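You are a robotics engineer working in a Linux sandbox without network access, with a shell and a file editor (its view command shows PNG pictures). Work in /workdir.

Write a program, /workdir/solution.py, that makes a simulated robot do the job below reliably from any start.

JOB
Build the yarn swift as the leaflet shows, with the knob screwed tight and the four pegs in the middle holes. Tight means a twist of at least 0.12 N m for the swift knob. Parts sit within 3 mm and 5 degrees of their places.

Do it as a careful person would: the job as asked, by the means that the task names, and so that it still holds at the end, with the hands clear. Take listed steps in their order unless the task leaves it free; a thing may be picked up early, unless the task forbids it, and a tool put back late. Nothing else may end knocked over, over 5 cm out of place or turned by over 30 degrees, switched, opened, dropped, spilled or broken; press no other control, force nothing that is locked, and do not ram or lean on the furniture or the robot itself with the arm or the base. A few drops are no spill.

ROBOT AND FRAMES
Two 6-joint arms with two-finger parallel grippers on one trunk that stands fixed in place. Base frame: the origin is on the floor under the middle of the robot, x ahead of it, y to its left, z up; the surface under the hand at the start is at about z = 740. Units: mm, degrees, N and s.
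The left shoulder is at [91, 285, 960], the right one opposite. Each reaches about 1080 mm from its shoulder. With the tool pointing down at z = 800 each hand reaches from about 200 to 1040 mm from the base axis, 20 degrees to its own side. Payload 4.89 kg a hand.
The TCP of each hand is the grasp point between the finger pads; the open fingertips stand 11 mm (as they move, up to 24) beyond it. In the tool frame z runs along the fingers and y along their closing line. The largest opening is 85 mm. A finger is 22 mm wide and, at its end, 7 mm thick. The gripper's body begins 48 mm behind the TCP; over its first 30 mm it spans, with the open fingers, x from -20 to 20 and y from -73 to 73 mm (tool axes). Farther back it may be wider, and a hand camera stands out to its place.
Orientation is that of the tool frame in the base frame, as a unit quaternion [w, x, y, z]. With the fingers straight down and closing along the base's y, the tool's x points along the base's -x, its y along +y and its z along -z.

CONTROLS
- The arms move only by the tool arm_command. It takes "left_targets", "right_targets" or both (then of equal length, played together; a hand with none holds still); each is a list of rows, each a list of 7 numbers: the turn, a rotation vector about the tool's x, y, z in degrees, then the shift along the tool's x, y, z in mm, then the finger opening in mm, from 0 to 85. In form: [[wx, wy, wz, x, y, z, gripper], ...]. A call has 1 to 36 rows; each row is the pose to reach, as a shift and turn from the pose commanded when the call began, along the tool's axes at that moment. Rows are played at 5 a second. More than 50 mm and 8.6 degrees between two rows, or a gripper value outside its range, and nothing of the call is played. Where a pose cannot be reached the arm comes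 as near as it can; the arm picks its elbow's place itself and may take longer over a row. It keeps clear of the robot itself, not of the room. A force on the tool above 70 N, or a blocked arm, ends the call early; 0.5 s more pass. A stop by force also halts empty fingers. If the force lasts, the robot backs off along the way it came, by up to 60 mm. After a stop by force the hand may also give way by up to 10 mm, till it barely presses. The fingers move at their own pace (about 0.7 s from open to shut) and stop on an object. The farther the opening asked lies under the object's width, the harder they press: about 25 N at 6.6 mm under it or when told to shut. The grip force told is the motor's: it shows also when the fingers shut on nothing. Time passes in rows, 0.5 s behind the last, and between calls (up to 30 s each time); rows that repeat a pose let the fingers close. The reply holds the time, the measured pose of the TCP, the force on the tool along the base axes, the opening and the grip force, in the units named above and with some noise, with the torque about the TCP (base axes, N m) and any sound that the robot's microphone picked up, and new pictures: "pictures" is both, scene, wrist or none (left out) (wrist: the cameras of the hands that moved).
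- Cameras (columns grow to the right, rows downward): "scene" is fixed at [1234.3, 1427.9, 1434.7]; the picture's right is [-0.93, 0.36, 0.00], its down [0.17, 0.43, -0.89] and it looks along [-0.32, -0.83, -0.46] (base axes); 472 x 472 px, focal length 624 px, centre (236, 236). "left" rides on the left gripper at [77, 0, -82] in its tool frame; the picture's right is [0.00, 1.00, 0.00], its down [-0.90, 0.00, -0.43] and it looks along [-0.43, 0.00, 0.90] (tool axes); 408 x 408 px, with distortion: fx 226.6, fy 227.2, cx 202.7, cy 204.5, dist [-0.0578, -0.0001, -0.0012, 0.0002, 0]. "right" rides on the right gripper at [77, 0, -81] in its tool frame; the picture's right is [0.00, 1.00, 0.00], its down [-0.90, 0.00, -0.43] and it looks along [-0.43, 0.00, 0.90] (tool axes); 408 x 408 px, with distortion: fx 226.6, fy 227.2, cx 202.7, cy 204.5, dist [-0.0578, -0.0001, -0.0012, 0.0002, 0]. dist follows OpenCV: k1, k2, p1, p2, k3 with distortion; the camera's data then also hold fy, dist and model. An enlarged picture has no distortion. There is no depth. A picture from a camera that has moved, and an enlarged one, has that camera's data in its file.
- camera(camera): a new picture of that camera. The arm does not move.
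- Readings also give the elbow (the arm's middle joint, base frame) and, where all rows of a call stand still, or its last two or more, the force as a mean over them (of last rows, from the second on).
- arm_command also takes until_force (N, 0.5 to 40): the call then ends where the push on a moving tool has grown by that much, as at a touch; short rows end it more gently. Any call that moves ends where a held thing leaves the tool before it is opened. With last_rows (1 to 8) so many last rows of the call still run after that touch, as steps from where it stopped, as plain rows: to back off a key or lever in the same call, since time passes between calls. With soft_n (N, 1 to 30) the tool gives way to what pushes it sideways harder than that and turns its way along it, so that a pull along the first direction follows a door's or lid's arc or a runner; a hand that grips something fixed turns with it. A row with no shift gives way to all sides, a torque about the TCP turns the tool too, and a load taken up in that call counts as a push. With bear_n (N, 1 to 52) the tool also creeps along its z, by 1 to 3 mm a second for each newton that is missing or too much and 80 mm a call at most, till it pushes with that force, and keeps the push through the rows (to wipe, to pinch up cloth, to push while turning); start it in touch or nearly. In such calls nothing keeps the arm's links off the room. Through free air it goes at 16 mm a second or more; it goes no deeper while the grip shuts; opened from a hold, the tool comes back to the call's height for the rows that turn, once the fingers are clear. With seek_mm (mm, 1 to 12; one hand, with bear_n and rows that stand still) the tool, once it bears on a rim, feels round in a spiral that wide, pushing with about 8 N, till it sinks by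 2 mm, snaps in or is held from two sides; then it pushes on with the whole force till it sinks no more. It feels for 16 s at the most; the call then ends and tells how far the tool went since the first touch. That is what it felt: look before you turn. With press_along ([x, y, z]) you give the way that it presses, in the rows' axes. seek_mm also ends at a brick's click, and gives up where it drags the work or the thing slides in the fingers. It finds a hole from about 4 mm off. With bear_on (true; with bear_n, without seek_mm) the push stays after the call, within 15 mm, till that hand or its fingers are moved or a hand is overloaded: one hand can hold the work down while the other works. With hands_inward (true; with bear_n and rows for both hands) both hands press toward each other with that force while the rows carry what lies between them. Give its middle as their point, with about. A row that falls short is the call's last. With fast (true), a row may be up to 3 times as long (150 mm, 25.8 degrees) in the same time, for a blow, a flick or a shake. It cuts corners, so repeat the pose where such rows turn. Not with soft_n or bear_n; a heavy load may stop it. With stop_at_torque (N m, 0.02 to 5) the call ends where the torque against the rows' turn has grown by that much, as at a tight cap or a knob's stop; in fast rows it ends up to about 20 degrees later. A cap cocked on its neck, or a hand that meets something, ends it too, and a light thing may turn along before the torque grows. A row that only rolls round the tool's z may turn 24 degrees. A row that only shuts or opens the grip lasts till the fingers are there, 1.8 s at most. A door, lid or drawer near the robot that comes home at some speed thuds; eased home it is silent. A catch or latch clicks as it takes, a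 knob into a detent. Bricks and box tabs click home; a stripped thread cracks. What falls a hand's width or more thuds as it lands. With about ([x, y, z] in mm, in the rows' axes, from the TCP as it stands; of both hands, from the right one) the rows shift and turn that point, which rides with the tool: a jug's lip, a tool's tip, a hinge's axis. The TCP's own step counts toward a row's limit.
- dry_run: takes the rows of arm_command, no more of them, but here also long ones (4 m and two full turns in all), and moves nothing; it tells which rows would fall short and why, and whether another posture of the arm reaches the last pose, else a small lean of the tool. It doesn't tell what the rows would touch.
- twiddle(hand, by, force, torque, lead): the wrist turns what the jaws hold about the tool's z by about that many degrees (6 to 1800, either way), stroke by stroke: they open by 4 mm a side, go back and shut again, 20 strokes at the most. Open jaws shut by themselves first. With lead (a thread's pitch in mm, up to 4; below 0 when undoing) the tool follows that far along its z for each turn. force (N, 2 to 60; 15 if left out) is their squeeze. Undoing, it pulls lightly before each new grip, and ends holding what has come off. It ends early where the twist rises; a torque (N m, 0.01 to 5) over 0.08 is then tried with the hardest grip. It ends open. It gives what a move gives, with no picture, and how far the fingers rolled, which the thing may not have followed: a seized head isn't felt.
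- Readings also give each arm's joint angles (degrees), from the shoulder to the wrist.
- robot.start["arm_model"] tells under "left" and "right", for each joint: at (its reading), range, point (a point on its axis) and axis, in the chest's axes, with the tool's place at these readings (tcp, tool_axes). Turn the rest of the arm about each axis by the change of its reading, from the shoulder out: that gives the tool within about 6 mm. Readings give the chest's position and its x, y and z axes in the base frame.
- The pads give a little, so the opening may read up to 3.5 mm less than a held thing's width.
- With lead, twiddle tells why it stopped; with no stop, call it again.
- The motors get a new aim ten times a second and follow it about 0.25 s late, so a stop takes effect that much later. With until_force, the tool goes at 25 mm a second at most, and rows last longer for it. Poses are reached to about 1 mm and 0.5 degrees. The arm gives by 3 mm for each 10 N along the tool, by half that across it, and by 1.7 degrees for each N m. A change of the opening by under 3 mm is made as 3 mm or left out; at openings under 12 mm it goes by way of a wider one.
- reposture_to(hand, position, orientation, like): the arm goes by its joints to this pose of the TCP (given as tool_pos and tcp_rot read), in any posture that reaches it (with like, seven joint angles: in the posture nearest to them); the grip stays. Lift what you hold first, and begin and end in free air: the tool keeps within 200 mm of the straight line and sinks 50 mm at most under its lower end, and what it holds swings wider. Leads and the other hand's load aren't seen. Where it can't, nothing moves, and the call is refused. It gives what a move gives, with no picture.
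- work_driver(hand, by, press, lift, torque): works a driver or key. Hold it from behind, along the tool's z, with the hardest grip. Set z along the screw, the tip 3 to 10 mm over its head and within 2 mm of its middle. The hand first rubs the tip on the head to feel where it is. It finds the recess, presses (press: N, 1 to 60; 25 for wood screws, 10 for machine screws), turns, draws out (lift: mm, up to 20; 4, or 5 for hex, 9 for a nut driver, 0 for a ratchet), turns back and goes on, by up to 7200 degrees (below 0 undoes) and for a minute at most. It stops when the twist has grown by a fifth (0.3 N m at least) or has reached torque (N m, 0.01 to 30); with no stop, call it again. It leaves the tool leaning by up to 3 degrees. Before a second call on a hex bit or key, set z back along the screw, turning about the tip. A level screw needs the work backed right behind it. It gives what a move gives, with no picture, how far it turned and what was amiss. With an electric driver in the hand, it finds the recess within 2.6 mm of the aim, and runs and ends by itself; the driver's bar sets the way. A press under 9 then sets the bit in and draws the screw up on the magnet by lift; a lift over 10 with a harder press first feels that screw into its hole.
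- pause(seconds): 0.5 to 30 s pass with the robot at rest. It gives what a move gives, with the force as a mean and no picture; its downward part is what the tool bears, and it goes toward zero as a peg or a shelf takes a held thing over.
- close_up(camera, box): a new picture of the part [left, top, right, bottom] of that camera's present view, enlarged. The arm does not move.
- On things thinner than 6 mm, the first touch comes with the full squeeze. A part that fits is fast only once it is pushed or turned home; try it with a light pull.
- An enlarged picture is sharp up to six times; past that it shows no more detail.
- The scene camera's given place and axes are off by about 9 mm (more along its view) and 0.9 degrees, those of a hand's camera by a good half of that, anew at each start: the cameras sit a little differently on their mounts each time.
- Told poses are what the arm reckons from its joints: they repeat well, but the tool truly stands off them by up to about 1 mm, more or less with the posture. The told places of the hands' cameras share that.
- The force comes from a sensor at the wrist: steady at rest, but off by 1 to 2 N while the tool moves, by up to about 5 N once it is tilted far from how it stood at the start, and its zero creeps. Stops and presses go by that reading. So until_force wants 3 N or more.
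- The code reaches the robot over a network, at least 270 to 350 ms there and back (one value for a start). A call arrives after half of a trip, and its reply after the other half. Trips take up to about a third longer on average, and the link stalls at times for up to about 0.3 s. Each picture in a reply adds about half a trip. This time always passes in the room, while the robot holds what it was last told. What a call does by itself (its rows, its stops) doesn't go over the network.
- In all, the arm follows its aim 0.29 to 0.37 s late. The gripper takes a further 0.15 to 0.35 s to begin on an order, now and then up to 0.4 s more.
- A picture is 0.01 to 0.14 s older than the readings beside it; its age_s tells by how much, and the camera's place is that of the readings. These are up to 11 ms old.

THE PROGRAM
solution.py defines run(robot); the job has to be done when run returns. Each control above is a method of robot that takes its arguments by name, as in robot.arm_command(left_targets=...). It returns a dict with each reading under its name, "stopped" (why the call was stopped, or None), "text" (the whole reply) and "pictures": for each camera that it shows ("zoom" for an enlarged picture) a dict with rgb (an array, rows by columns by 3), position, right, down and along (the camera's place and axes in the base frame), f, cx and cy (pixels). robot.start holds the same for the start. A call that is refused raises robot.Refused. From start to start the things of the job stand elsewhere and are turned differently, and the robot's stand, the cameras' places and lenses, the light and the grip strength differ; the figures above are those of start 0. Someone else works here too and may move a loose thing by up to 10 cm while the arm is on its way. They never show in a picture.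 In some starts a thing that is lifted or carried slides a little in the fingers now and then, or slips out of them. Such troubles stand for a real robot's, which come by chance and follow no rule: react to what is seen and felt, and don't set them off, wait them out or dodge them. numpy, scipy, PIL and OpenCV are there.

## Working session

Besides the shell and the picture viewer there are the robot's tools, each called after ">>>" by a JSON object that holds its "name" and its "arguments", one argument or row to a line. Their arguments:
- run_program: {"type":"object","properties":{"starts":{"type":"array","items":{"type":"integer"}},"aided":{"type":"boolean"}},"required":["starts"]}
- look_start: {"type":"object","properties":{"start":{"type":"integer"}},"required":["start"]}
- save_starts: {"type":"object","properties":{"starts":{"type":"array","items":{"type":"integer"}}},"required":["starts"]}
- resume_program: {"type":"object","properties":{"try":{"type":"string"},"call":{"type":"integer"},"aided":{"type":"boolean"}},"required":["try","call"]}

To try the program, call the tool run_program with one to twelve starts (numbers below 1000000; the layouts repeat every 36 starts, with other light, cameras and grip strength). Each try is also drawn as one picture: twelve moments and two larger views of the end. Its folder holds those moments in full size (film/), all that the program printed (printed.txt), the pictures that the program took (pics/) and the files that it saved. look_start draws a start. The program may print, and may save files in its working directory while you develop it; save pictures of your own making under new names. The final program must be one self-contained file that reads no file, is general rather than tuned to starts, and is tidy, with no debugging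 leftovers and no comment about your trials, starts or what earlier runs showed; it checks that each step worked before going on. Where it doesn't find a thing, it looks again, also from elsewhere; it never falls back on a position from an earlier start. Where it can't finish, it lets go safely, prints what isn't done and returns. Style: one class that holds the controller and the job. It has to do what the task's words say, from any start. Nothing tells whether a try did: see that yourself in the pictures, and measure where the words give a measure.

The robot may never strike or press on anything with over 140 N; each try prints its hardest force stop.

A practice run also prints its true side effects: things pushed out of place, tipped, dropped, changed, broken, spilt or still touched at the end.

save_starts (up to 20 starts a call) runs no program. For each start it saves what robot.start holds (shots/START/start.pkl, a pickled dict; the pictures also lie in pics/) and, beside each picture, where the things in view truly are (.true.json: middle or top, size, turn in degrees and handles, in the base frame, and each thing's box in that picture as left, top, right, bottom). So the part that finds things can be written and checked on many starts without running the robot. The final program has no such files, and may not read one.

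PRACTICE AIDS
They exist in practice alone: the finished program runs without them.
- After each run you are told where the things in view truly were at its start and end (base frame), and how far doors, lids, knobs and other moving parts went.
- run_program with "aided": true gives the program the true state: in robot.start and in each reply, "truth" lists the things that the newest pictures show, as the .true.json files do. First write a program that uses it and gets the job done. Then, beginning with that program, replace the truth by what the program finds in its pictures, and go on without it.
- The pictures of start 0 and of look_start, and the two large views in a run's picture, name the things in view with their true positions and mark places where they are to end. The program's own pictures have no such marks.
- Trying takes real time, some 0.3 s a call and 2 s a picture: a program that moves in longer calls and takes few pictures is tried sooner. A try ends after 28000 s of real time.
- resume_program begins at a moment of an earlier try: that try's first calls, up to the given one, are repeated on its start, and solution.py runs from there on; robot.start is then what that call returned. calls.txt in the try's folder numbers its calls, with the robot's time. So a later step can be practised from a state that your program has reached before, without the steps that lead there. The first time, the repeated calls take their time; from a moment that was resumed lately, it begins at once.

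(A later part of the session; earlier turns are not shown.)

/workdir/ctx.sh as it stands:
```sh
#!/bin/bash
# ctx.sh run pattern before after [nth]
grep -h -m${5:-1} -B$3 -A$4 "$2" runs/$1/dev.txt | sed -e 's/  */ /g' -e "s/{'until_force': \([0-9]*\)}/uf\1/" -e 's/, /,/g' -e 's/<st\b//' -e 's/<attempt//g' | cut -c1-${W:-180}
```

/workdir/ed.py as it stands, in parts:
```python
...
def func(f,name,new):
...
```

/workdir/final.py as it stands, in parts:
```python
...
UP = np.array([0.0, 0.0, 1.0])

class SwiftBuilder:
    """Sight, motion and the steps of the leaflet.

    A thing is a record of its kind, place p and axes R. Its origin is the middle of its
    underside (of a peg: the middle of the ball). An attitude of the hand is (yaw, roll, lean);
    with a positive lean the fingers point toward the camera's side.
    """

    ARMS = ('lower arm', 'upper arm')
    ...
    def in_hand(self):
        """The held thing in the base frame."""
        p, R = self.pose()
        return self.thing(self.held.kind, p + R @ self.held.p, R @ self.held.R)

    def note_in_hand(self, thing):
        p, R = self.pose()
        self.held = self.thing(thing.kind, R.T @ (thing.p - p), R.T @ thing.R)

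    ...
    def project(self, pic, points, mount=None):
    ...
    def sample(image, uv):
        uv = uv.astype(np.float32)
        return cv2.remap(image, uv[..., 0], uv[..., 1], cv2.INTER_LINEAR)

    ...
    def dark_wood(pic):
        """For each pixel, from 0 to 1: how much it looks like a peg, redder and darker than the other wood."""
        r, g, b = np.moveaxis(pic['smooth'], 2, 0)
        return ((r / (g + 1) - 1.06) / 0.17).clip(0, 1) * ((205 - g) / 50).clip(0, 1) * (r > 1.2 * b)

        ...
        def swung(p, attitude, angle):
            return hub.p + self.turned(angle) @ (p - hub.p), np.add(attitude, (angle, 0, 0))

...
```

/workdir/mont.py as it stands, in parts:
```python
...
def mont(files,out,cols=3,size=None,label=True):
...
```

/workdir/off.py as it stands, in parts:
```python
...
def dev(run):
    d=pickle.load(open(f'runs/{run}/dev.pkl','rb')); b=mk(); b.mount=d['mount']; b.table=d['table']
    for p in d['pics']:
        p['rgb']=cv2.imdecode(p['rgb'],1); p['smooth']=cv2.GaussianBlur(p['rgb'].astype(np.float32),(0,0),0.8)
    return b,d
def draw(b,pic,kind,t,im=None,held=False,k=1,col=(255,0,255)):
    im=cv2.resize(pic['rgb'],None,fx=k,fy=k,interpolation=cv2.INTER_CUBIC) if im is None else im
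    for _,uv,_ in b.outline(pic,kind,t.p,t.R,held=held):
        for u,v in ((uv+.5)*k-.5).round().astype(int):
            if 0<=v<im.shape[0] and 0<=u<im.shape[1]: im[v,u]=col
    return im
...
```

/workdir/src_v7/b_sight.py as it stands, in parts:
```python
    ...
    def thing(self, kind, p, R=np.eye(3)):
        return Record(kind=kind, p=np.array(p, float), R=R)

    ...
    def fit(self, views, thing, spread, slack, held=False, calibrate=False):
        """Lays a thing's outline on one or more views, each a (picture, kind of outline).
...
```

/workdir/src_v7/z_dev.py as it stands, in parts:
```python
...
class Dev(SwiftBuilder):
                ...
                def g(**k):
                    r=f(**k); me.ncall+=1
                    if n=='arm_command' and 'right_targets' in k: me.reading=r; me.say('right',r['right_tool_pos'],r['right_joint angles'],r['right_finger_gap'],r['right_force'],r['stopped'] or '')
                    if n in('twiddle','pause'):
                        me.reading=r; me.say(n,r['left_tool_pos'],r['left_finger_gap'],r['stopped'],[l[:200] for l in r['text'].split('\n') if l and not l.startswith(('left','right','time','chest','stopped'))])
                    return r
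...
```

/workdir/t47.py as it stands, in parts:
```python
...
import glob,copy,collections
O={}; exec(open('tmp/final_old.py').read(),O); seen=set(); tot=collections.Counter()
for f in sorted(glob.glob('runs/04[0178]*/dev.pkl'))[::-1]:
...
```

>>> {"name": "run_program", "arguments": {
  "starts": [127,156,157,158,159,160,161,162,163,180]
}}

```text
start 127: the program ran to its end; ended at 926 s after 361 calls; force stops 0; side effects: none; picture: runs/061_start127/film.png
truly, at the start (base frame, mm): swift base middle [884.0, 261.0, 780.0], turned -105.0 degrees; nylon bush middle [597.0, 142.0, 767.0], turned -137.0 degrees; swift arm middle [1067.0, 505.0, 758.0], turned -53.0 degrees; swift arm middle [1013.0, 464.0, 758.0], turned -53.0 degrees; brass collar middle [549.0, 97.0, 764.0], turned -137.0 degrees; swift peg middle [650.0, 96.0, 810.0], turned -137.0 degrees; swift peg middle [648.0, 32.0, 810.0], turned -137.0 degrees; swift peg middle [583.0, 33.0, 810.0], turned -137.0 degrees; swift peg middle [581.0, -31.0, 810.0], turned -137.0 degrees; swift knob middle [506.0, 56.0, 771.0], turned -137.0 degrees; swift peg board middle [590.0, 60.0, 750.0], turned -137.0 degrees
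truly, at the end (base frame, mm): swift base middle [913.0, 293.0, 780.0], turned -112.0 degrees; nylon bush middle [913.0, 292.0, 779.0], turned -160.0 degrees; swift arm middle [914.0, 292.0, 795.0], turned -29.0 degrees; swift arm middle [913.0, 293.0, 795.0], turned 61.0 degrees; brass collar middle [913.0, 292.0, 808.0], turned -161.0 degrees; swift peg middle [1032.0, 227.0, 853.0], turned 132.0 degrees; swift peg middle [979.0, 411.0, 854.0], turned 173.0 degrees; swift peg middle [848.0, 174.0, 853.0], turned -137.0 degrees; swift peg middle [795.0, 358.0, 853.0], turned -136.0 degrees; swift knob middle [913.0, 293.0, 825.0], turned 35.0 degrees; swift peg board middle [590.0, 60.0, 750.0], turned -137.0 degrees
The swift is built.

start 156: the program ran to its end; ended at 920 s after 363 calls; force stops 0; side effects: none; picture: runs/061_start156/film.png
truly, at the start (base frame, mm): swift base middle [821.0, 422.0, 780.0], turned -115.0 degrees; nylon bush middle [456.0, 314.0, 767.0], turned -121.0 degrees; swift arm middle [1014.0, 625.0, 758.0], turned -45.0 degrees; swift arm middle [966.0, 577.0, 758.0], turned -45.0 degrees; brass collar middle [422.0, 257.0, 764.0], turned -121.0 degrees; swift peg middle [520.0, 284.0, 810.0], turned -121.0 degrees; swift peg middle [535.0, 222.0, 810.0], turned -121.0 degrees; swift peg middle [472.0, 205.0, 810.0], turned -121.0 degrees; swift peg middle [487.0, 142.0, 810.0], turned -121.0 degrees; swift knob middle [391.0, 206.0, 771.0], turned -121.0 degrees; swift peg board middle [471.0, 233.0, 750.0], turned -121.0 degrees
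truly, at the end (base frame, mm): swift base middle [821.0, 422.0, 780.0], turned -115.0 degrees; nylon bush middle [820.0, 422.0, 779.0], turned -132.0 degrees; swift arm middle [821.0, 422.0, 795.0], turned -82.0 degrees; swift arm middle [820.0, 422.0, 795.0], turned 8.0 degrees; brass collar middle [821.0, 422.0, 808.0], turned -127.0 degrees; swift peg middle [841.0, 288.0, 853.0], turned -121.0 degrees; swift peg middle [954.0, 441.0, 853.0], turned 177.0 degrees; swift peg middle [801.0, 555.0, 853.0], turned -121.0 degrees; swift peg middle [687.0, 402.0, 854.0], turned -120.0 degrees; swift knob middle [821.0, 422.0, 825.0], turned -177.0 degrees; swift peg board middle [471.0, 233.0, 750.0], turned -121.0 degrees
collar on the spindle: the collar has left the fingers
knob screwed tight: the knob has left the fingers
The swift is built.

start 157: the program ran to its end; ended at 694 s after 278 calls; force stops 0; side effects: none; picture: runs/061_start157/film.png
truly, at the start (base frame, mm): swift base middle [817.0, 294.0, 780.0], turned -142.0 degrees; nylon bush middle [566.0, 216.0, 767.0], turned -155.0 degrees; swift arm middle [1041.0, 549.0, 758.0], turned -51.0 degrees; swift arm middle [988.0, 506.0, 758.0], turned -51.0 degrees; brass collar middle [506.0, 188.0, 764.0], turned -155.0 degrees; swift peg middle [602.0, 156.0, 810.0], turned -155.0 degrees; swift peg middle [580.0, 96.0, 810.0], turned -155.0 degrees; swift peg middle [519.0, 117.0, 810.0], turned -155.0 degrees; swift peg middle [497.0, 56.0, 810.0], turned -155.0 degrees; swift knob middle [452.0, 162.0, 771.0], turned -155.0 degrees; swift peg board middle [533.0, 140.0, 750.0], turned -155.0 degrees
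truly, at the end (base frame, mm): swift base middle [818.0, 294.0, 780.0], turned -144.0 degrees; nylon bush middle [818.0, 294.0, 779.0], turned -157.0 degrees; swift arm middle [818.0, 293.0, 795.0], turned -51.0 degrees; swift arm middle [818.0, 293.0, 795.0], turned -141.0 degrees; brass collar middle [818.0, 293.0, 808.0], turned 175.0 degrees; swift peg middle [903.0, 189.0, 854.0], turned -158.0 degrees; swift peg middle [922.0, 379.0, 853.0], turned -153.0 degrees; swift peg middle [713.0, 208.0, 853.0], turned -153.0 degrees; swift peg middle [732.0, 398.0, 853.0], turned -154.0 degrees; swift knob middle [818.0, 294.0, 825.0], turned 117.0 degrees; swift peg board middle [533.0, 140.0, 750.0], turned -155.0 degrees
The swift is built.

start 158: the program ran to its end; ended at 714 s after 277 calls; force stops 0; side effects: none; picture: runs/061_start158/film.png
truly, at the start (base frame, mm): swift base middle [824.0, 282.0, 780.0], turned -159.0 degrees; nylon bush middle [592.0, 174.0, 767.0], turned -154.0 degrees; swift arm middle [1076.0, 493.0, 758.0], turned -39.0 degrees; swift arm middle [1033.0, 440.0, 758.0], turned -39.0 degrees; brass collar middle [532.0, 145.0, 764.0], turned -154.0 degrees; swift peg middle [629.0, 114.0, 810.0], turned -154.0 degrees; swift peg middle [607.0, 54.0, 810.0], turned -154.0 degrees; swift peg middle [546.0, 74.0, 810.0], turned -154.0 degrees; swift peg middle [524.0, 13.0, 810.0], turned -154.0 degrees; swift knob middle [478.0, 119.0, 771.0], turned -154.0 degrees; swift peg board middle [560.0, 98.0, 750.0], turned -154.0 degrees
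truly, at the end (base frame, mm): swift base middle [824.0, 282.0, 780.0], turned -165.0 degrees; nylon bush middle [824.0, 282.0, 779.0], turned -160.0 degrees; swift arm middle [824.0, 282.0, 795.0], turned -44.0 degrees; swift arm middle [824.0, 282.0, 795.0], turned -134.0 degrees; brass collar middle [824.0, 282.0, 808.0], turned -176.0 degrees; swift peg middle [922.0, 189.0, 853.0], turned 156.0 degrees; swift peg middle [918.0, 380.0, 854.0], turned -149.0 degrees; swift peg middle [731.0, 184.0, 853.0], turned -152.0 degrees; swift peg middle [726.0, 375.0, 853.0], turned -153.0 degrees; swift knob middle [824.0, 282.0, 825.0], turned 124.0 degrees; swift peg board middle [560.0, 98.0, 750.0], turned -154.0 degrees
The swift is built.

start 159: the program ran to its end; ended at 795 s after 328 calls; force stops 0; side effects: none; picture: runs/061_start159/film.png
truly, at the start (base frame, mm): swift base middle [877.0, 302.0, 780.0], turned -134.0 degrees; nylon bush middle [589.0, 201.0, 767.0], turned -146.0 degrees; swift arm middle [1104.0, 528.0, 758.0], turned -49.0 degrees; swift arm middle [1052.0, 483.0, 758.0], turned -49.0 degrees; brass collar middle [535.0, 164.0, 764.0], turned -146.0 degrees; swift peg middle [634.0, 147.0, 810.0], turned -146.0 degrees; swift peg middle [621.0, 84.0, 810.0], turned -146.0 degrees; swift peg middle [558.0, 95.0, 810.0], turned -146.0 degrees; swift peg middle [545.0, 32.0, 810.0], turned -146.0 degrees; swift knob middle [485.0, 131.0, 771.0], turned -146.0 degrees; swift peg board middle [569.0, 121.0, 750.0], turned -146.0 degrees
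truly, at the end (base frame, mm): swift base middle [876.0, 302.0, 780.0], turned -134.0 degrees; nylon bush middle [877.0, 302.0, 779.0], turned -141.0 degrees; swift arm middle [877.0, 302.0, 795.0], turned -75.0 degrees; swift arm middle [877.0, 302.0, 795.0], turned 15.0 degrees; brass collar middle [876.0, 302.0, 808.0], turned -112.0 degrees; swift peg middle [1007.0, 337.0, 853.0], turned 116.0 degrees; swift peg middle [912.0, 172.0, 853.0], turned 175.0 degrees; swift peg middle [841.0, 432.0, 853.0], turned -146.0 degrees; swift peg middle [746.0, 267.0, 853.0], turned -145.0 degrees; swift knob middle [876.0, 302.0, 825.0], turned 95.0 degrees; swift peg board middle [569.0, 121.0, 750.0], turned -146.0 degrees
The swift is built.

start 160: the program ran to its end; ended at 793 s after 325 calls; force stops 0; side effects: none; picture: runs/061_start160/film.png
truly, at the start (base frame, mm): swift base middle [864.0, 282.0, 780.0], turned -115.0 degrees; nylon bush middle [604.0, 169.0, 767.0], turned -150.0 degrees; swift arm middle [1099.0, 526.0, 758.0], turned -52.0 degrees; swift arm middle [1046.0, 484.0, 758.0], turned -52.0 degrees; brass collar middle [547.0, 136.0, 764.0], turned -150.0 degrees; swift peg middle [646.0, 113.0, 810.0], turned -150.0 degrees; swift peg middle [628.0, 51.0, 810.0], turned -150.0 degrees; swift peg middle [566.0, 66.0, 810.0], turned -150.0 degrees; swift peg middle [549.0, 4.0, 810.0], turned -150.0 degrees; swift knob middle [495.0, 106.0, 771.0], turned -150.0 degrees; swift peg board middle [578.0, 91.0, 750.0], turned -150.0 degrees
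truly, at the end (base frame, mm): swift base middle [864.0, 282.0, 780.0], turned -118.0 degrees; nylon bush middle [864.0, 282.0, 779.0], turned -153.0 degrees; swift arm middle [864.0, 282.0, 795.0], turned -54.0 degrees; swift arm middle [864.0, 282.0, 795.0], turned 35.0 degrees; brass collar middle [864.0, 282.0, 808.0], turned 174.0 degrees; swift peg middle [943.0, 173.0, 853.0], turned 118.0 degrees; swift peg middle [974.0, 360.0, 854.0], turned 159.0 degrees; swift peg middle [753.0, 205.0, 854.0], turned -153.0 degrees; swift peg middle [785.0, 392.0, 853.0], turned -148.0 degrees; swift knob middle [864.0, 282.0, 825.0], turned 105.0 degrees; swift peg board middle [578.0, 91.0, 750.0], turned -150.0 degrees
The swift is built.

start 161: the program ran to its end; ended at 756 s after 298 calls; force stops 0; side effects: none; picture: runs/061_start161/film.png
truly, at the start (base frame, mm): swift base middle [835.0, 410.0, 780.0], turned -104.0 degrees; nylon bush middle [493.0, 309.0, 767.0], turned -133.0 degrees; swift arm middle [1009.0, 655.0, 758.0], turned -49.0 degrees; swift arm middle [957.0, 610.0, 758.0], turned -49.0 degrees; brass collar middle [448.0, 260.0, 764.0], turned -133.0 degrees; swift peg middle [549.0, 267.0, 810.0], turned -133.0 degrees; swift peg middle [551.0, 202.0, 810.0], turned -133.0 degrees; swift peg middle [486.0, 199.0, 810.0], turned -133.0 degrees; swift peg middle [488.0, 135.0, 810.0], turned -133.0 degrees; swift knob middle [407.0, 216.0, 771.0], turned -133.0 degrees; swift peg board middle [491.0, 226.0, 750.0], turned -133.0 degrees
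truly, at the end (base frame, mm): swift base middle [829.0, 408.0, 780.0], turned -114.0 degrees; nylon bush middle [829.0, 408.0, 779.0], turned -147.0 degrees; swift arm middle [829.0, 408.0, 795.0], turned -27.0 degrees; swift arm middle [829.0, 408.0, 795.0], turned -117.0 degrees; brass collar middle [829.0, 408.0, 808.0], turned -118.0 degrees; swift peg middle [949.0, 346.0, 853.0], turned 177.0 degrees; swift peg middle [890.0, 528.0, 854.0], turned -127.0 degrees; swift peg middle [768.0, 287.0, 854.0], turned -130.0 degrees; swift peg middle [709.0, 469.0, 854.0], turned -132.0 degrees; swift knob middle [829.0, 408.0, 825.0], turned 141.0 degrees; swift peg board middle [491.0, 226.0, 750.0], turned -133.0 degrees
collar on the spindle: the fingers missed the collar
The swift is built.

start 162: the program ran to its end; ended at 747 s after 306 calls; force stops 0; side effects: none; picture: runs/061_start162/film.png
truly, at the start (base frame, mm): swift base middle [847.0, 239.0, 780.0], turned -122.0 degrees; nylon bush middle [653.0, 141.0, 767.0], turned -167.0 degrees; swift arm middle [1089.0, 501.0, 758.0], turned -37.0 degrees; swift arm middle [1049.0, 447.0, 758.0], turned -37.0 degrees; brass collar middle [589.0, 126.0, 764.0], turned -167.0 degrees; swift peg middle [676.0, 75.0, 810.0], turned -167.0 degrees; swift peg middle [641.0, 20.0, 810.0], turned -167.0 degrees; swift peg middle [586.0, 54.0, 810.0], turned -167.0 degrees; swift peg middle [551.0, -1.0, 810.0], turned -167.0 degrees; swift knob middle [530.0, 113.0, 771.0], turned -167.0 degrees; swift peg board middle [605.0, 74.0, 750.0], turned -167.0 degrees
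truly, at the end (base frame, mm): swift base middle [847.0, 240.0, 780.0], turned -133.0 degrees; nylon bush middle [848.0, 240.0, 779.0], turned 177.0 degrees; swift arm middle [847.0, 240.0, 795.0], turned -42.0 degrees; swift arm middle [847.0, 240.0, 795.0], turned -132.0 degrees; brass collar middle [847.0, 240.0, 808.0], turned -145.0 degrees; swift peg middle [947.0, 149.0, 853.0], turned 124.0 degrees; swift peg middle [938.0, 339.0, 854.0], turned 171.0 degrees; swift peg middle [756.0, 140.0, 853.0], turned -166.0 degrees; swift peg middle [747.0, 331.0, 853.0], turned -168.0 degrees; swift knob middle [847.0, 240.0, 825.0], turned 123.0 degrees; swift peg board middle [605.0, 74.0, 750.0], turned -167.0 degrees
peg 3 in a middle hole: the peg has missed the arm
The swift is built.

start 163: the program ran to its end; ended at 853 s after 335 calls; force stops 0; side effects: none; picture: runs/061_start163/film.png
truly, at the start (base frame, mm): swift base middle [884.0, 261.0, 780.0], turned -105.0 degrees; nylon bush middle [597.0, 143.0, 767.0], turned -137.0 degrees; swift arm middle [1067.0, 505.0, 758.0], turned -53.0 degrees; swift arm middle [1013.0, 464.0, 758.0], turned -53.0 degrees; brass collar middle [549.0, 97.0, 764.0], turned -137.0 degrees; swift peg middle [650.0, 97.0, 810.0], turned -137.0 degrees; swift peg middle [648.0, 32.0, 810.0], turned -137.0 degrees; swift peg middle [583.0, 33.0, 810.0], turned -137.0 degrees; swift peg middle [581.0, -31.0, 810.0], turned -137.0 degrees; swift knob middle [506.0, 56.0, 771.0], turned -137.0 degrees; swift peg board middle [590.0, 60.0, 750.0], turned -137.0 degrees
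truly, at the end (base frame, mm): swift base middle [884.0, 263.0, 780.0], turned -112.0 degrees; nylon bush middle [884.0, 263.0, 779.0], turned -149.0 degrees; swift arm middle [884.0, 263.0, 795.0], turned -34.0 degrees; swift arm middle [884.0, 263.0, 795.0], turned 56.0 degrees; brass collar middle [884.0, 263.0, 808.0], turned -170.0 degrees; swift peg middle [996.0, 188.0, 854.0], turned 134.0 degrees; swift peg middle [959.0, 375.0, 854.0], turned 163.0 degrees; swift peg middle [809.0, 151.0, 853.0], turned -135.0 degrees; swift peg middle [772.0, 338.0, 853.0], turned -137.0 degrees; swift knob middle [884.0, 263.0, 825.0], turned 133.0 degrees; swift peg board middle [590.0, 60.0, 750.0], turned -137.0 degrees
The swift is built.

start 180: the program ran to its end; ended at 813 s after 321 calls; force stops 0; side effects: none; picture: runs/061_start180/film.png
truly, at the start (base frame, mm): swift base middle [832.0, 268.0, 780.0], turned -156.0 degrees; nylon bush middle [548.0, 175.0, 767.0], turned -131.0 degrees; swift arm middle [1105.0, 527.0, 758.0], turned -60.0 degrees; swift arm middle [1046.0, 493.0, 758.0], turned -60.0 degrees; brass collar middle [505.0, 125.0, 764.0], turned -131.0 degrees; swift peg middle [606.0, 135.0, 810.0], turned -131.0 degrees; swift peg middle [610.0, 71.0, 810.0], turned -131.0 degrees; swift peg middle [546.0, 65.0, 810.0], turned -131.0 degrees; swift peg middle [550.0, 1.0, 810.0], turned -131.0 degrees; swift knob middle [466.0, 80.0, 771.0], turned -131.0 degrees; swift peg board middle [550.0, 92.0, 750.0], turned -131.0 degrees
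truly, at the end (base frame, mm): swift base middle [832.0, 268.0, 780.0], turned -162.0 degrees; nylon bush middle [832.0, 268.0, 779.0], turned -141.0 degrees; swift arm middle [832.0, 268.0, 795.0], turned -63.0 degrees; swift arm middle [832.0, 268.0, 795.0], turned 27.0 degrees; brass collar middle [832.0, 268.0, 808.0], turned -105.0 degrees; swift peg middle [953.0, 328.0, 853.0], turned 179.0 degrees; swift peg middle [893.0, 147.0, 853.0], turned -172.0 degrees; swift peg middle [771.0, 388.0, 853.0], turned -130.0 degrees; swift peg middle [712.0, 207.0, 854.0], turned -131.0 degrees; swift knob middle [832.0, 268.0, 825.0], turned -178.0 degrees; swift peg board middle [550.0, 92.0, 750.0], turned -131.0 degrees
The swift is built.
```

```bash
cd /workdir; W=150 ./ctx.sh 061_start161 'missed the collar' 14 16 | grep -v "travel<look\|set_fingers<look\|check_spindle\|fit_built"; echo; W=170 ./ctx.sh 061_start162 'missed the arm' 16 26 | grep -v "travel<look\|set_fingers<look\|check_spindle"
```

```text
 219.3 ===== collar on the spindle
 223.8 fit#201 find_disc [(39,'collar')] m1.00 n1 [448.8 260.4 757. ] d [-0.1 0.4 1.4] [0. 0. 0.]
 228.4 cmd set_fingers<take_disc<fetch_disc [382.0,337.5,962.8] [131. 0. 25.] g 42.2 F [-1.2,0.0,-0.3] 
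 233.7 cmd travel<take_disc<fetch_disc [421.5,291.2,883.7] [106. 0. 10.] g 42.2 F [-0.5,-0.6,0.0] uf12 
 237.9 cmd travel<take_disc<fetch_disc [448.2,261.2,831.0] [90. -0. 0.] g 42.2 F [-0.1,-0.4,0.1] uf12 
 237.9 fit#202 take_disc [(41,'collar')] m0.90 n1 [448.3 260.2 759.8] d [-0. -0.8 -0.4] [0. 0. 0.]
 237.9 fit#203 take_disc [(39,'collar'),(41,'collar')] m0.90 n2 [448.4 260.7 758.8] d [ 0.1 0.5 -0.9] [0. 0. 0.]
 237.9 fit#204 take_disc [(41,'collar')] m0.88 n1 [448.3 260. 760.2] d [-0.1 -0. 0. ] [0. 0. 0.]
 240.6 cmd settle<take<take [448.2,259.5,831.0] [90. -0. 0.] g 42.2 F [-0.2,-0.8,-0.2] 
 242.3 cmd settle<take<take [448.3,259.5,831.0] [90. 0. -0.] g 42.2 F [0.0,-0.5,0.2] 
 245.8 cmd take<take<take_disc [448.3,260.8,786.0] [90. -0. 0.] g 42.2 F [-0.1,-0.4,0.1] uf5 
 248.1 cmd set_fingers<take<take [448.3,260.7,786.0] [90. -0. 0.] g 0.0 F [0.2,-0.6,0.2] 
 250.3 cmd set_fingers<take<take [448.3,260.7,786.0] [90. -0. 0.] g 41.4 F [-0.2,-1.0,-0.1] 
 250.3 !!!!! RuntimeError('the fingers missed the collar')
 255.5 cmd draw_back<build<run [447.7,260.7,864.0] [90. -0. 0.] g 41.4 F [0.0,-0.5,-0.3] uf10 
 257.3 cmd draw_back<build<run [448.2,260.6,870.2] [90. -0. 0.] g 41.4 F [-0.2,-0.4,-0.6] uf10 
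 266.8 cmd travel<go_over_spindle<fit_disc [829.4,407.8,879.7] [157. 0. -0.] g 85.1 F [-0.1,-0.2,0.2] 
 269.0 cmd set_fingers<height_on_spindle<fit_disc [829.4,407.9,879.8] [157. 0. -0.] g 59.9 F [0.1,-0.4,0.1] 
 269.0 fit#212 height_on_spindle [(45,'collar')] m0.27 n0 [828.8 408.2 809.5] d [-0.1 0. 5.4] [0. 0. 0.]
 276.8 fit#226 find_disc [(47,'collar')] m0.91 n1 [510.8 255.1 759.3] d [-1.1 0.6 3.3] [0. 0. 0.]
 281.4 cmd set_fingers<take_disc<fetch_disc [381.9,335.9,962.8] [132. -0. 25.] g 42.2 F [-0.7,0.4,-0.9] 
 283.5 cmd travel<take_disc<fetch_disc [507.9,257.2,923.0] [140. 0. 15.] g 42.2 F [-1.0,0.4,-0.6] 
 288.9 cmd travel<take_disc<fetch_disc [508.5,257.3,832.4] [140. -0. 15.] g 42.2 F [-0.8,0.0,-0.3] uf12 

 629.6 cmd travel<aim_peg<fit_peg [757.4,143.3,958.3] [110. 0. 0.] g 18.4 F [-0.8,-0.2,-0.1] load [757.3 143.4 951.9] 
 629.6 check_peg 82 True 72 m0.94 [-0.3 0.8 -1. ] [-0.3 3.4 -0. ]
 634.7 cmd travel<aim_peg<fit_peg [757.7,142.5,960.1] [110. -1. 4.] g 18.4 F [-0.4,0.0,-0.7] load [757.6 143. 952.6] 
 634.7 check_peg 83 True 72 m0.94 [-0.1 0.8 -0.1] [ 0.8 7.4 -0. ]
 640.0 cmd travel<aim_peg<fit_peg [757.6,142.4,958.9] [110. 0. 11.] g 18.4 F [-0.8,-0.1,-0.7] load [757.7 142.8 951.2] 
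 640.0 check_peg 84 True 26 m0.81 [-0.3 -0.2 -0.3] [-0.4 -7.1 0. ]
 643.2 cmd travel<aim_peg<fit_peg [758.1,141.6,960.4] [110. 0. 4.] g 18.4 F [-0.5,0.0,-0.4] load [757.5 142.7 952.4] 
 643.2 check_peg 85 True 72 m0.81 [ -0.4 0.1 -11.6] [ 0.2 -2.8 0. ]
 643.2 fit#593 fit_built_arms [(85,'arm')] m0.75 n3 [848.9 240.9 786.4] d [-0.4 -0.9 -0.1] [ 0. 0. -0.4]
 643.2 fit#594 fit_built_arms [(85,'arm')] m0.80 n5 [847.6 241.1 786.5] d [-0.2 -0.8 -0. ] [ 0. 0. -0.5]
 643.2 fit#595 aim_peg [(85,'peg'),(86,'peg')] m0.56 n2 [757.1 142.8 941.5] d [0. 0. 0.7] [-0.1 -1.3 -0. ]
 643.2 fit#596 aim_peg [(86,'arm')] m1.00 n2 [847.8 240.8 786.3] d [ 0.1 0.4 -0.2] [ 0. 0. -0.1]
 649.2 cmd settle<lower_peg<insert_peg [758.6,138.0,954.0] [110. -0. -0.] g 18.4 F [-0.5,0.0,-0.1] load [757.3 140.5 935.2] 
 650.8 cmd settle<lower_peg<insert_peg [758.6,138.1,954.1] [110. -0. -0.] g 18.4 F [-0.3,0.3,-0.3] load [757.3 140.6 935.3] 
 656.0 cmd lower_peg<insert_peg<fit_peg [759.1,137.4,914.7] [110. 0. -0.] g 18.4 F [-0.6,-0.1,0.5] uf4 load [757.6 139.9 896. ] 
 658.0 cmd lower_peg<insert_peg<fit_peg [759.2,137.2,911.3] [110. 0. -0.] g 18.4 F [-0.6,-0.4,3.4] uf4 load [757.8 139.7 892.5] 
 658.0 !!!!! RuntimeError('the peg has missed the arm')
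 662.0 cmd draw_back<build<run [758.7,138.0,953.8] [110. 0. -0.] g 18.4 F [-0.5,0.1,-0.2] uf10 load [757.2 140.5 935.1] 
 663.1 cmd travel<aim_peg<fit_peg [758.3,137.9,983.2] [110. 1. -1.] g 18.4 F [-0.3,0.2,-0.5] load [756.8 140.4 964.5] 
 664.6 cmd travel<aim_peg<fit_peg [757.7,141.2,971.0] [110. -0. -0.] g 18.4 F [-0.5,0.1,-0.2] load [756.4 143.6 952.2] 
 664.6 check_peg 87 True 72 m0.93 [0.4 0.8 9.4] [0.4 8.7 0. ]
 669.8 cmd travel<aim_peg<fit_peg [757.0,142.3,962.0] [110. 0. 8.] g 18.4 F [-0.5,0.1,-0.5] load [756.6 144.3 952.2] 
 669.8 check_peg 88 True 72 m0.93 [-0. -0.2 0.3] [ 0.5 6.7 -0.1]
 674.9 cmd travel<aim_peg<fit_peg [756.0,144.1,962.0] [110. 1. 15.] g 18.4 F [-0.5,-0.1,-1.2] load [755.8 144.6 952.4] 
 674.9 check_peg 89 True 26 m0.80 [ 0.1 -0.3 0.3] [ 0.2 -5.9 -0. ]
 678.0 cmd travel<aim_peg<fit_peg [757.3,142.8,961.5] [110. 1. 9.] g 18.4 F [-0.5,0.4,-0.9] load [756.9 144. 952.3] 
 678.0 check_peg 90 True 26 m0.82 [-0.1 0.1 0.1] [-0.1 -1.6 0. ]
 678.0 fit#793 fit_built_arms [(90,'arm')] m0.67 n3 [849.1 241. 786.2] d [-0.8 -1. -0.3] [ 0. 0. -0.]
 678.0 fit#794 fit_built_arms [(90,'arm')] m0.76 n3 [848.5 241.2 786.1] d [-0.7 0.2 -0.4] [ 0. 0. -0.2]
 678.0 fit#795 aim_peg [(90,'peg'),(91,'peg')] m0.74 n2 [756.8 144.1 952.5] d [0. 0. 0.2] [-0.8 -8.2 0. ]
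 678.0 fit#796 aim_peg [(91,'arm')] m1.00 n2 [848.5 241.2 786.3] d [-0.1 0. -0.2] [0. 0. 0.]
 682.1 cmd settle<lower_peg<insert_peg [758.5,137.9,942.6] [110. 0. -0.] g 18.4 F [-0.6,0.0,-0.1] load [757.6 140.7 934. ] 
 683.6 cmd settle<lower_peg<insert_peg [759.1,138.5,943.9] [110. 0. -0.] g 18.4 F [-0.6,-0.1,-0.3] load [758.2 141.3 935.3] 
 688.6 cmd lower_peg<insert_peg<fit_peg [759.2,138.1,911.9] [110. 0. -0.] g 18.4 F [-0.7,-0.1,1.6] uf4 TOUCH load [758.3 140.9 903.3] 
 690.5 cmd set_fingers<release<fit_peg [759.1,138.1,912.0] [110. 0. -0.] g 33.6 F [-0.5,-0.3,0.0] 
 692.6 cmd release<fit_peg<build [759.4,138.4,961.6] [110. 0. -0.] g 33.6 F [-0.4,-0.4,-0.5] 
 692.6 fit#797 peg_stands [(93,'seated peg')] m0.98 n1 [757.5 141.7 907.7] d [-0.5 0.6 -2.3] [-0.4 -0.4 0. ]
 692.6 ===== peg 4 in a middle hole
 702.7 cmd set_fingers<fetch_peg<fit_peg [522.2,102.5,994.3] [107. 0. 25.] g 37.9 F [-0.4,0.3,-1.4] 
 707.9 cmd travel<fetch_peg<fit_peg [545.8,25.6,935.4] [109. 0. 6.] g 37.9 F [-0.6,0.4,-0.1] uf12 
 710.6 cmd travel<fetch_peg<fit_peg [552.5,1.5,916.8] [110. 0. 0.] g 37.9 F [-0.3,0.3,0.1] uf12 
```

```bash
cd /workdir; export OMP_NUM_THREADS=1 OPENBLAS_NUM_THREADS=1; sed -n '/def check_peg/,/def peg_stands/p' src/d_job.py; cat > t67.py <<'E'
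import glob,re,numpy as np
for f in sorted(glob.glob('runs/047_*/dev.txt')+glob.glob('runs/061_*/dev.txt')):
    out=[]
    for l in open(f):
        if '=====' in l and 'peg' in l: out.append('|')
        m=re.search(r'check_peg \d+ (\w+) (\d+) m([\d.]+) \[([^\]]*)\] \[([^\]]*)\]',l)
        if m:
            d=np.array(m.group(4).split(),float); r=np.array(m.group(5).split(),float); out.append('%.0f/%.0f'%(d[2],np.linalg.norm(r[:2])))
    print(f.split('/')[1],' '.join(out))
E
python3 t67.py; cat > t68.py <<'E'
from off import *
b,d=dev('061_start162'); ims=[]
for i in (82,83,84,85,87,88): ims.append(d['pics'][i]['rgb'][100:400,60:360])
mont(ims,'tmp/m.png',3,400)
E
python3 t68.py
```

```text
    def check_peg(self, pic):
        """Measures how the peg hangs in the fingers, for it may have slid or swung. False if it is not made out."""
        def trial(peg, slide=0, roll=0, pitch=0):
            turn = Rotation.from_euler('xy', [roll, pitch], degrees=True).as_matrix()
            guess = self.thing('peg', peg.p - slide * UP, peg.R @ turn)
            return self.fit([(pic, 'peg')], guess, (0.5, 0.3, 2, 2, 2, 0), 0, held=True)

        peg = trial(self.in_hand())
        for change, span in (('roll', 24), ('slide', 14), ('pitch', 30)) * 2:
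            if peg.match < 0.8:
                peg = max((trial(peg, **{change: by}) for by in range(-span, span + 1, 2)), key=lambda peg: peg.worth)
        sure = peg.match > 0.55 and peg.worth > 30
        if sure:
            self.note_in_hand(peg)
        return sure

    def aim_peg(self, hole):
        """Measures the peg's tip and the hole in one close-up from just over it. Returns the hand's yaw."""
        for _ in range(4):
            ball = self.hole(*hole) + self.SHOULDER * UP
            offers = [(0, *self.carrying(ball, yaw)) for yaw in range(0, 360, 10)]
            choice = self.best_pose(offers, 33, self.obstacles(), 45)
            if not choice:
                self.put_back()
                raise RuntimeError('the hand cannot get over the peg hole')
            p, attitude = choice
            self.travel(p + 42 * UP + 4 * self.heading(attitude[0]), attitude)
            pic = self.look()
            if not self.check_peg(pic) or self.tilt(self.in_hand()) > 3:
                continue
            arm = max(self.fit_built_arms(pic), key=lambda arm: arm.pieces + 2 * (arm.kind == hole[0]))
            if arm.pieces >= 2:
                self.note_arm(arm)
                close = self.enlarge(pic, self.hole(*hole) + 12 * UP, 52)
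                peg = self.fit([(pic, 'peg'), (close, 'peg')], self.in_hand(), (0, 0, 2, 2, 3, 0), 5, held=True)
                arm = self.fit([(close, 'arm')], self.built[hole[0]], (1, 1, 0.3, 0, 0, 0.7), 5)
                if peg.match > 0.5 and arm.pieces:
                    self.note_in_hand(peg)
                    self.note_arm(arm)
                    return attitude[0]
            self.find_swift()
        raise RuntimeError('the peg and its hole cannot be made out')

    def lower_peg(self, point, yaw):
        """Lowers the peg's tip at a point of the arm's top till it touches. Returns how far it has gone in."""
        over = point + (self.TIP + 9) * UP
        if self.in_hand().p[2] < over[2]:
            self.lift(over[2] - self.in_hand().p[2], pace=4)
        self.settle(*self.carrying(over, yaw))
        if not self.lift(-44, pace=2, until_force=4):
            raise RuntimeError('the peg has missed the arm')
        return point[2] + self.TIP - self.in_hand().p[2] - self.YIELD

    def insert_peg(self, hole, yaw):
        """Puts the peg's tip into the hole. In doubt, the arm's top beside it tells how far down the tip is."""
        mouth, depth = self.hole(*hole), self.TIP - self.SHOULDER
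        sight = self.held.p - self.TIP * self.held.R[:, 2] - self.EYE
        if abs(self.lower_peg(mouth, yaw) - depth) < 3.5:
            return
        short = self.lower_peg(mouth - 16 * hole[1] * self.built[hole[0]].R[:, 0], yaw)
        self.held.p += short * sight / (sight @ self.held.R[:, 2])
        for ahead, aside in ((0, 0), (3, 0), (-3, 0), (0, 3), (0, -3), (6, 0), (-6, 0)):
            if abs(self.lower_peg(mouth + self.turned(yaw) @ [ahead, aside, 0], yaw) - depth) < 5:
                return
        raise RuntimeError('the peg does not go into its hole')

    def peg_stands(self, pic, hole):
047_start84 | -0/0 | -1/4 -0/3 0/0 | -0/0 | -0/1
047_start85 | -0/0 | -0/0 | -0/0 | -0/1
047_start86 | -1/1 | -0/0 | -1/1 | -0/1
047_start87 | -0/0 | -0/0 | -0/0 | -0/1
047_start88 | -0/1 | -0/0 | -0/1 | -0/0
047_start89 | 0/2 | -1/11 -1/0 | -1/0 | -1/1
047_start90 | -0/1 | -0/0 | 2/4 -0/0 | 0/0
047_start91 | -1/3 -0/0 | -0/0 | -0/1 | -0/0
061_start127 | 0/1 | 0/1 | -1/3 0/0 | 0/1
061_start156 | 0/1 | -0/0 | 0/1 | -0/1
061_start157 | -0/1 | -0/0 | -0/1 | -0/1
061_start158 | -1/0 | -1/1 | -1/1 | -1/1
061_start159 | -0/0 | -0/1 | -1/1 | -1/1
061_start160 | -0/7 0/2 | -0/0 | -0/0 | -1/0
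061_start161 | 0/1 | -0/0 | -0/0 | -1/1
061_start162 | 0/1 | -0/1 | -1/3 -0/7 -0/7 -12/3 9/9 0/7 0/6 0/2 | -1/1
061_start163 | -0/0 | -1/0 | -1/0 | -0/1
061_start180 | -0/0 | -1/13 0/5 -0/2 | -0/1 | -0/1
```

View /workdir/tmp/m.png

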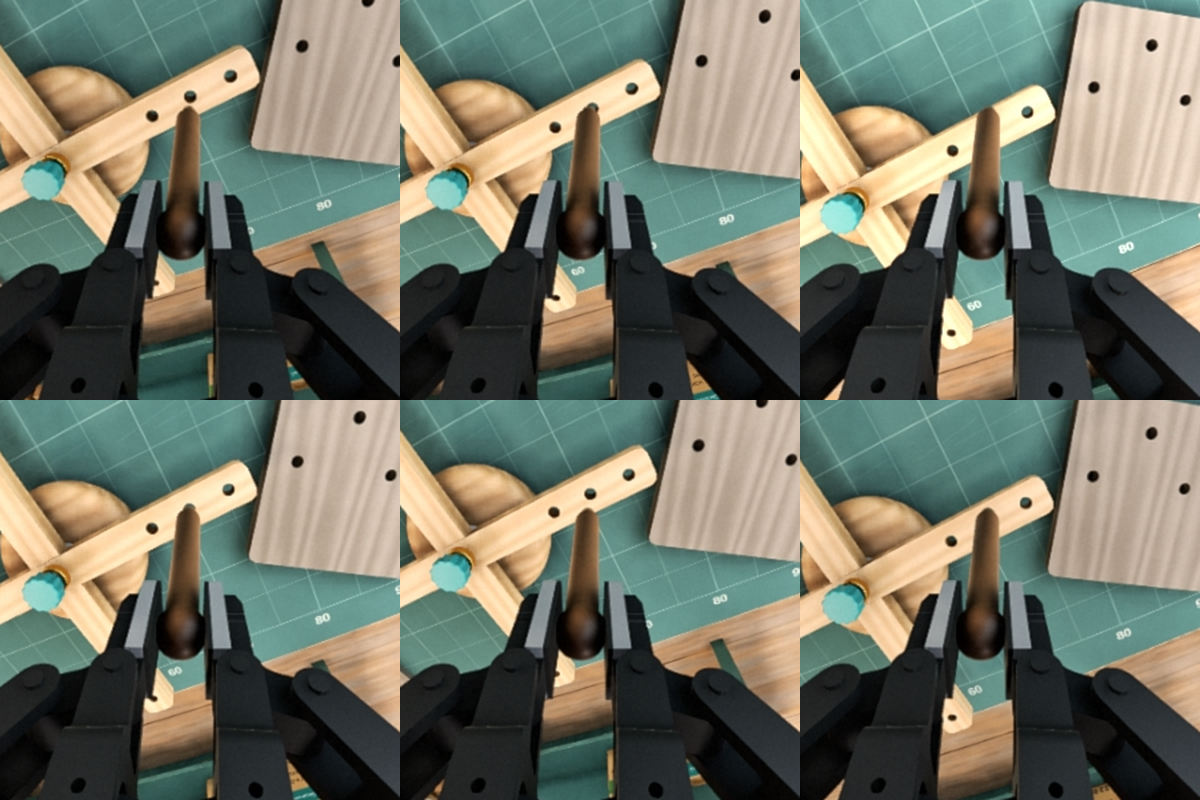

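```bash
cd /workdir; export OMP_NUM_THREADS=1 OPENBLAS_NUM_THREADS=1; cat > t69.py <<'E'
from off import *
ims=[]
for run,pid in (('061_start162',82),('061_start180',None),('061_start160',None),('047_start89',None)):
    b,d=dev(run)
    if pid is None:
        for l in open(f'runs/{run}/dev.txt'):
            if 'check_peg' in l and abs(np.array(l.split('[')[2].split(']')[0].split(),float)).max()>6: pid=int(l.split()[2]); break
    I=[i for i,f in enumerate(d['fits']) if f['who']=='trial' and f['views'][0][0]==pid]
    print(run,pid,len(I)); pic=d['pics'][pid]; g=d['fits'][I[0]]['thing']
    row=[]
    for pitch in range(-10,15,2):
        t=b.thing('peg',g.p,g.R@Rotation.from_euler('y',pitch,degrees=True).as_matrix())
        r=b.fit([(pic,'peg')],t,(0.5,0.3,2,2,2,0),0,held=True); row.append('%d:%.1f m%.2f w%d'%(pitch,Rotation.from_matrix(g.R.T@r.R).as_rotvec(degrees=True)[1],r.match,r.worth))
    print('  '+' | '.join(row))
    best=max(I,key=lambda i:d['fits'][i]['match'])
    for i in (I[0],best):
        im=draw(b,pic,'peg',d['fits'][i]['res'],held=True,k=4); ims.append(im[150*4:310*4,165*4:235*4])
mont(ims,'tmp/m.png',8,190)
E
python3 t69.py; sed -n '/def edge_image/,/def fit(/p' src/b_sight.py
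```

```text
061_start162 82 72
  -10:-6.3 m0.56 w33 | -8:-3.7 m0.61 w35 | -6:-2.8 m0.64 w37 | -4:0.1 m0.69 w45 | -2:0.3 m0.70 w46 | 0:0.4 m0.67 w42 | 2:2.7 m0.86 w64 | 4:4.9 m0.84 w58 | 6:5.9 m0.86 w59 | 8:7.9 m0.90 w63 | 10:8.4 m0.89 w60 | 12:11.8 m0.92 w56 | 14:12.6 m0.92 w55
061_start180 81 72
  -10:-5.7 m0.56 w40 | -8:-5.5 m0.57 w42 | -6:-5.2 m0.56 w38 | -4:-4.3 m0.59 w41 | -2:0.6 m0.72 w56 | 0:0.9 m0.71 w52 | 2:1.4 m0.68 w46 | 4:3.5 m0.67 w44 | 6:5.2 m0.70 w45 | 8:6.1 m0.68 w43 | 10:9.6 m0.62 w33 | 12:12.8 m0.77 w47 | 14:13.9 m0.79 w49
061_start160 74 72
  -10:-9.0 m0.64 w65 | -8:-8.9 m0.61 w57 | -6:-4.5 m0.66 w62 | -4:-0.2 m0.82 w83 | -2:0.2 m0.80 w79 | 0:0.3 m0.78 w75 | 2:0.4 m0.77 w73 | 4:3.9 m0.85 w76 | 6:5.3 m0.85 w77 | 8:6.3 m0.85 w77 | 10:7.1 m0.86 w78 | 12:8.8 m0.76 w59 | 14:11.6 m0.80 w64
047_start89 71 72
  -10:-9.8 m0.53 w33 | -8:-6.3 m0.66 w48 | -6:-4.4 m0.73 w55 | -4:-0.5 m0.78 w57 | -2:0.6 m0.73 w54 | 0:1.2 m0.73 w45 | 2:4.4 m0.79 w50 | 4:7.1 m0.82 w53 | 6:8.4 m0.84 w53 | 8:9.8 m0.93 w62 | 10:11.3 m0.92 w60 | 12:12.3 m0.92 w58 | 14:13.7 m0.92 w57
    def edge_image(pic, kind):
        """Bare steel mirrors its surroundings, so it is told by hue more than by brightness."""
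        image = pic['smooth']
        return image - 0.7 * image.mean(2, keepdims=True) if kind == 'spindle' else image

    @staticmethod
    def best_shift(image, uv, normal, reach):
        """The whole-pixel shift that lays an outline best on the picture's edges."""
        pad = ((reach + 1, reach + 1), (reach + 1, reach + 1), (0, 0))
        gy, gx = (np.pad(g, pad) for g in np.gradient(cv2.GaussianBlur(image, (0, 0), 1), axis=(0, 1)))
        score = 0
        for (u, v), (nu, nv) in zip(uv.round().astype(int) + 1, normal):
            window = np.s_[v:v + 2 * reach + 1, u:u + 2 * reach + 1]
            across = np.linalg.norm(gx[window] * nu + gy[window] * nv, axis=2)
            along = np.linalg.norm(gy[window] * nu - gx[window] * nv, axis=2)
            edge = np.maximum(across - along, 0)
            score = score + edge / (edge + 8)
        row, column = np.unravel_index(np.argmax(score), score.shape)
        return np.array([column, row]) - reach

    def edges(self, image, uv, normal, reach):
        """For each outline point: how far along its normal the edge lies, and whether there is one."""
        steps = np.arange(-reach - 1, reach + 1.01, 0.5)
        line = uv[:, None] + steps[None, :, None] * normal[:, None]
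        aside = (normal[:, ::-1] * [1, -1])[:, None]
        left, middle, right = (self.sample(image, line + k * aside) for k in (-1, 0, 1))
        profile = (left + middle + right) / 3
        slope = np.linalg.norm(profile[:, 2:] - profile[:, :-2], axis=2)
        peak = np.zeros(slope.shape, bool)
        peak[:, 1:-1] = (slope[:, 1:-1] >= slope[:, :-2]) & (slope[:, 1:-1] >= slope[:, 2:])
        steps, rows = steps[1:-1], np.arange(len(uv))
        best = np.argmax(slope * peak * np.exp(-0.5 * (steps / reach) ** 2), 1).clip(1, len(steps) - 2)
        a, b, c = (slope[rows, best + k] for k in (-1, 0, 1))
        slant = np.linalg.norm(left - right, axis=2)[rows, best + 1] / 2
        found = peak[rows, best] & (b > 4) & (slant < 0.7 * b)
        return steps[best] + (0.25 * (a - c) / np.minimum(a - 2 * b + c, -1e-6)).clip(-0.5, 0.5), found

    def fit(self, views, thing, spread, slack, held=False, calibrate=False):
```

View /workdir/tmp/m.png

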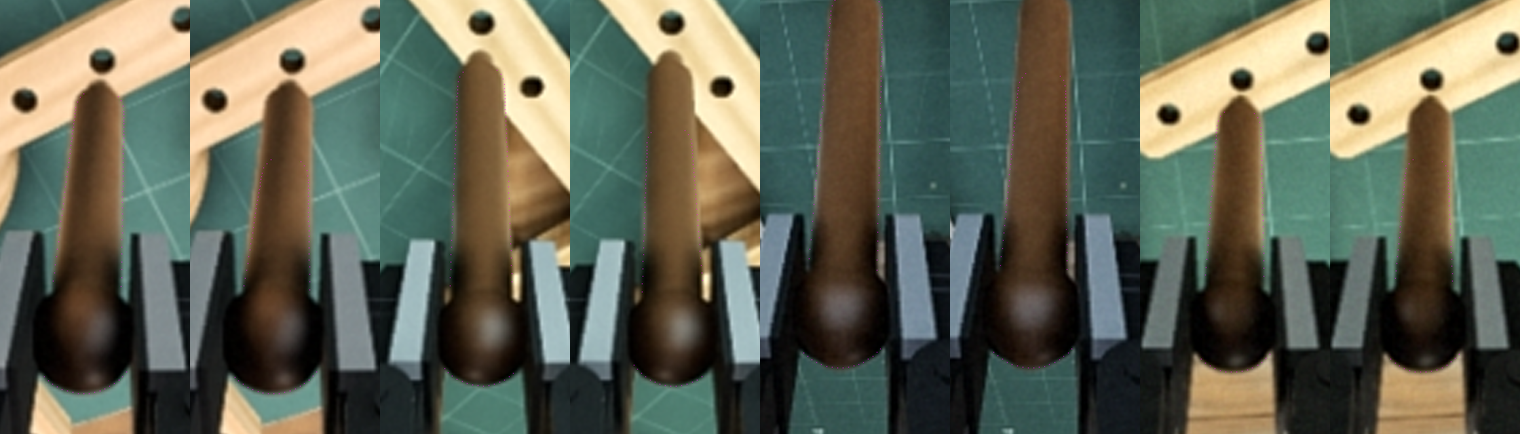

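```bash
cd /workdir; export OMP_NUM_THREADS=1 OPENBLAS_NUM_THREADS=1; cp final.py tmp/final_old.py; cat > p14.py <<'E'
from ed import *
func('d_job.py','check_peg','''
    def check_peg(self, pic):
        """Measures how the peg hangs in the fingers, for it may have slid or swung. False if it is not made out."""
        brown = self.dark_wood(pic)

        def trial(peg, slide=0, roll=0, pitch=0):
            turn = Rotation.from_euler('xy', [roll, pitch], degrees=True).as_matrix()
            guess = self.thing('peg', peg.p - slide * UP, peg.R @ turn)
            return self.fit([(pic, 'peg')], guess, (0.5, 0.3, 2, 2, 2, 0), 0, held=True)

        def merit(peg):
            """A fit counts for less where the picture shows more peg beyond its tip."""
            tip = peg.p - self.TIP * peg.R[:, 2]
            ray = tip - pic['position']
            onward = np.cross(ray, np.cross(ray, peg.R[:, 2]))
            beyond = self.project(pic, tip + np.outer((7, 9, 11), onward / np.linalg.norm(onward)))
            return peg.worth * (1 - 0.5 * self.sample(brown, beyond[None]).mean())

        peg = trial(self.in_hand())
        for change, span in (('roll', 24), ('slide', 14), ('pitch', 30)) * 2:
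            if peg.match < 0.8 or merit(peg) < 0.7 * peg.worth:
                peg = max((trial(peg, **{change: by}) for by in range(-span, span + 1, 2)), key=merit)
        sure = peg.match > 0.55 and peg.worth > 30
        if sure:
            self.note_in_hand(peg)
        return sure
''')
E
python3 p14.py; ./mk.sh final; cat > t70.py <<'E'
from off import *
import glob
old={}; exec(open('tmp/final_old.py').read(),old)
for r in sorted(glob.glob('runs/047_*')+glob.glob('runs/061_*')+glob.glob('runs/052_*')):
    b,d=dev(r[5:]); L=open(r+'/dev.txt').read().split('\n'); out=[]; fresh=False
    for l in L:
        if 'take<take<' in l: fresh=True
        if 'check_peg' in l and fresh:
            fresh=False; pid=int(l.split()[2]); pic=d['pics'][pid]
            g=[f for f in d['fits'] if f['who']=='trial' and f['views'][0][0]==pid][0]['thing']
            res=[]
            for fn in (old['SwiftBuilder'].check_peg,SwiftBuilder.check_peg):
                got=[]; b.in_hand=lambda:g; b.note_in_hand=got.append; fn(b,pic)
                res.append('%.0f/%.0f'%((got[0].p-g.p)[2],np.linalg.norm(Rotation.from_matrix(g.R.T@got[0].R).as_rotvec(degrees=True)[:2])) if got else 'NO')
            out.append((res[0] if res[0]==res[1] else '>'.join(res)).replace('-0','0'))
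    print(r[5:],' '.join(out))
E
time python3 t70.py
```

```text
2202 final.py
047_start84 0/0>-1/5 -1/4>0/1 0/0 0/1
047_start85 0/0 0/1>-1/3 0/0 0/1
047_start86 -1/1 0/0 -1/1 -1/1
047_start87 0/0 0/0 0/0 0/1
047_start88 0/1 0/0 0/1 0/0
047_start89 0/2 -1/11>-1/1 -1/0 -1/1
047_start90 0/1 0/0>-1/4 2/4 0/0>0/4
047_start91 -1/3 0/0 0/0 0/1
052_start115 3/2 0/1>-1/0 -1/1>-2/2 0/3
052_start116 0/0 -1/1 0/0 -2/2
052_start117 4/4 0/1 0/1>-1/3 -1/1
052_start118 0/0 0/1 -1/1 0/1
052_start119 0/1 -1/1 0/1 0/0
052_start120 -1/1 0/1 0/1>-1/4
052_start121 0/0>-1/5 -2/1 0/1 -2/0>-3/5
052_start122 9/3>0/2 0/1 -2/0 0/1
061_start127 0/1 0/1 -1/3 0/1
061_start156 0/1 0/0 0/1 0/1
061_start157 0/1>-1/1 0/0>-1/3 0/1 0/1
061_start158 -1/0 -1/1 -1/1 -1/1
061_start159 0/0 0/1>-1/4 -1/1 -1/1
061_start160 0/7>-1/1 0/0 0/0 -1/0>-1/1
061_start161 0/1 0/0 0/0 -1/1
061_start162 0/1 0/1 -1/3>-2/3 -1/1
061_start163 0/0 -1/0>-1/4 -1/0 0/1
061_start180 0/0 -1/13>-1/1 -1/1 0/1
real	2m44.036s
user	2m40.237s
sys	0m1.091s
```

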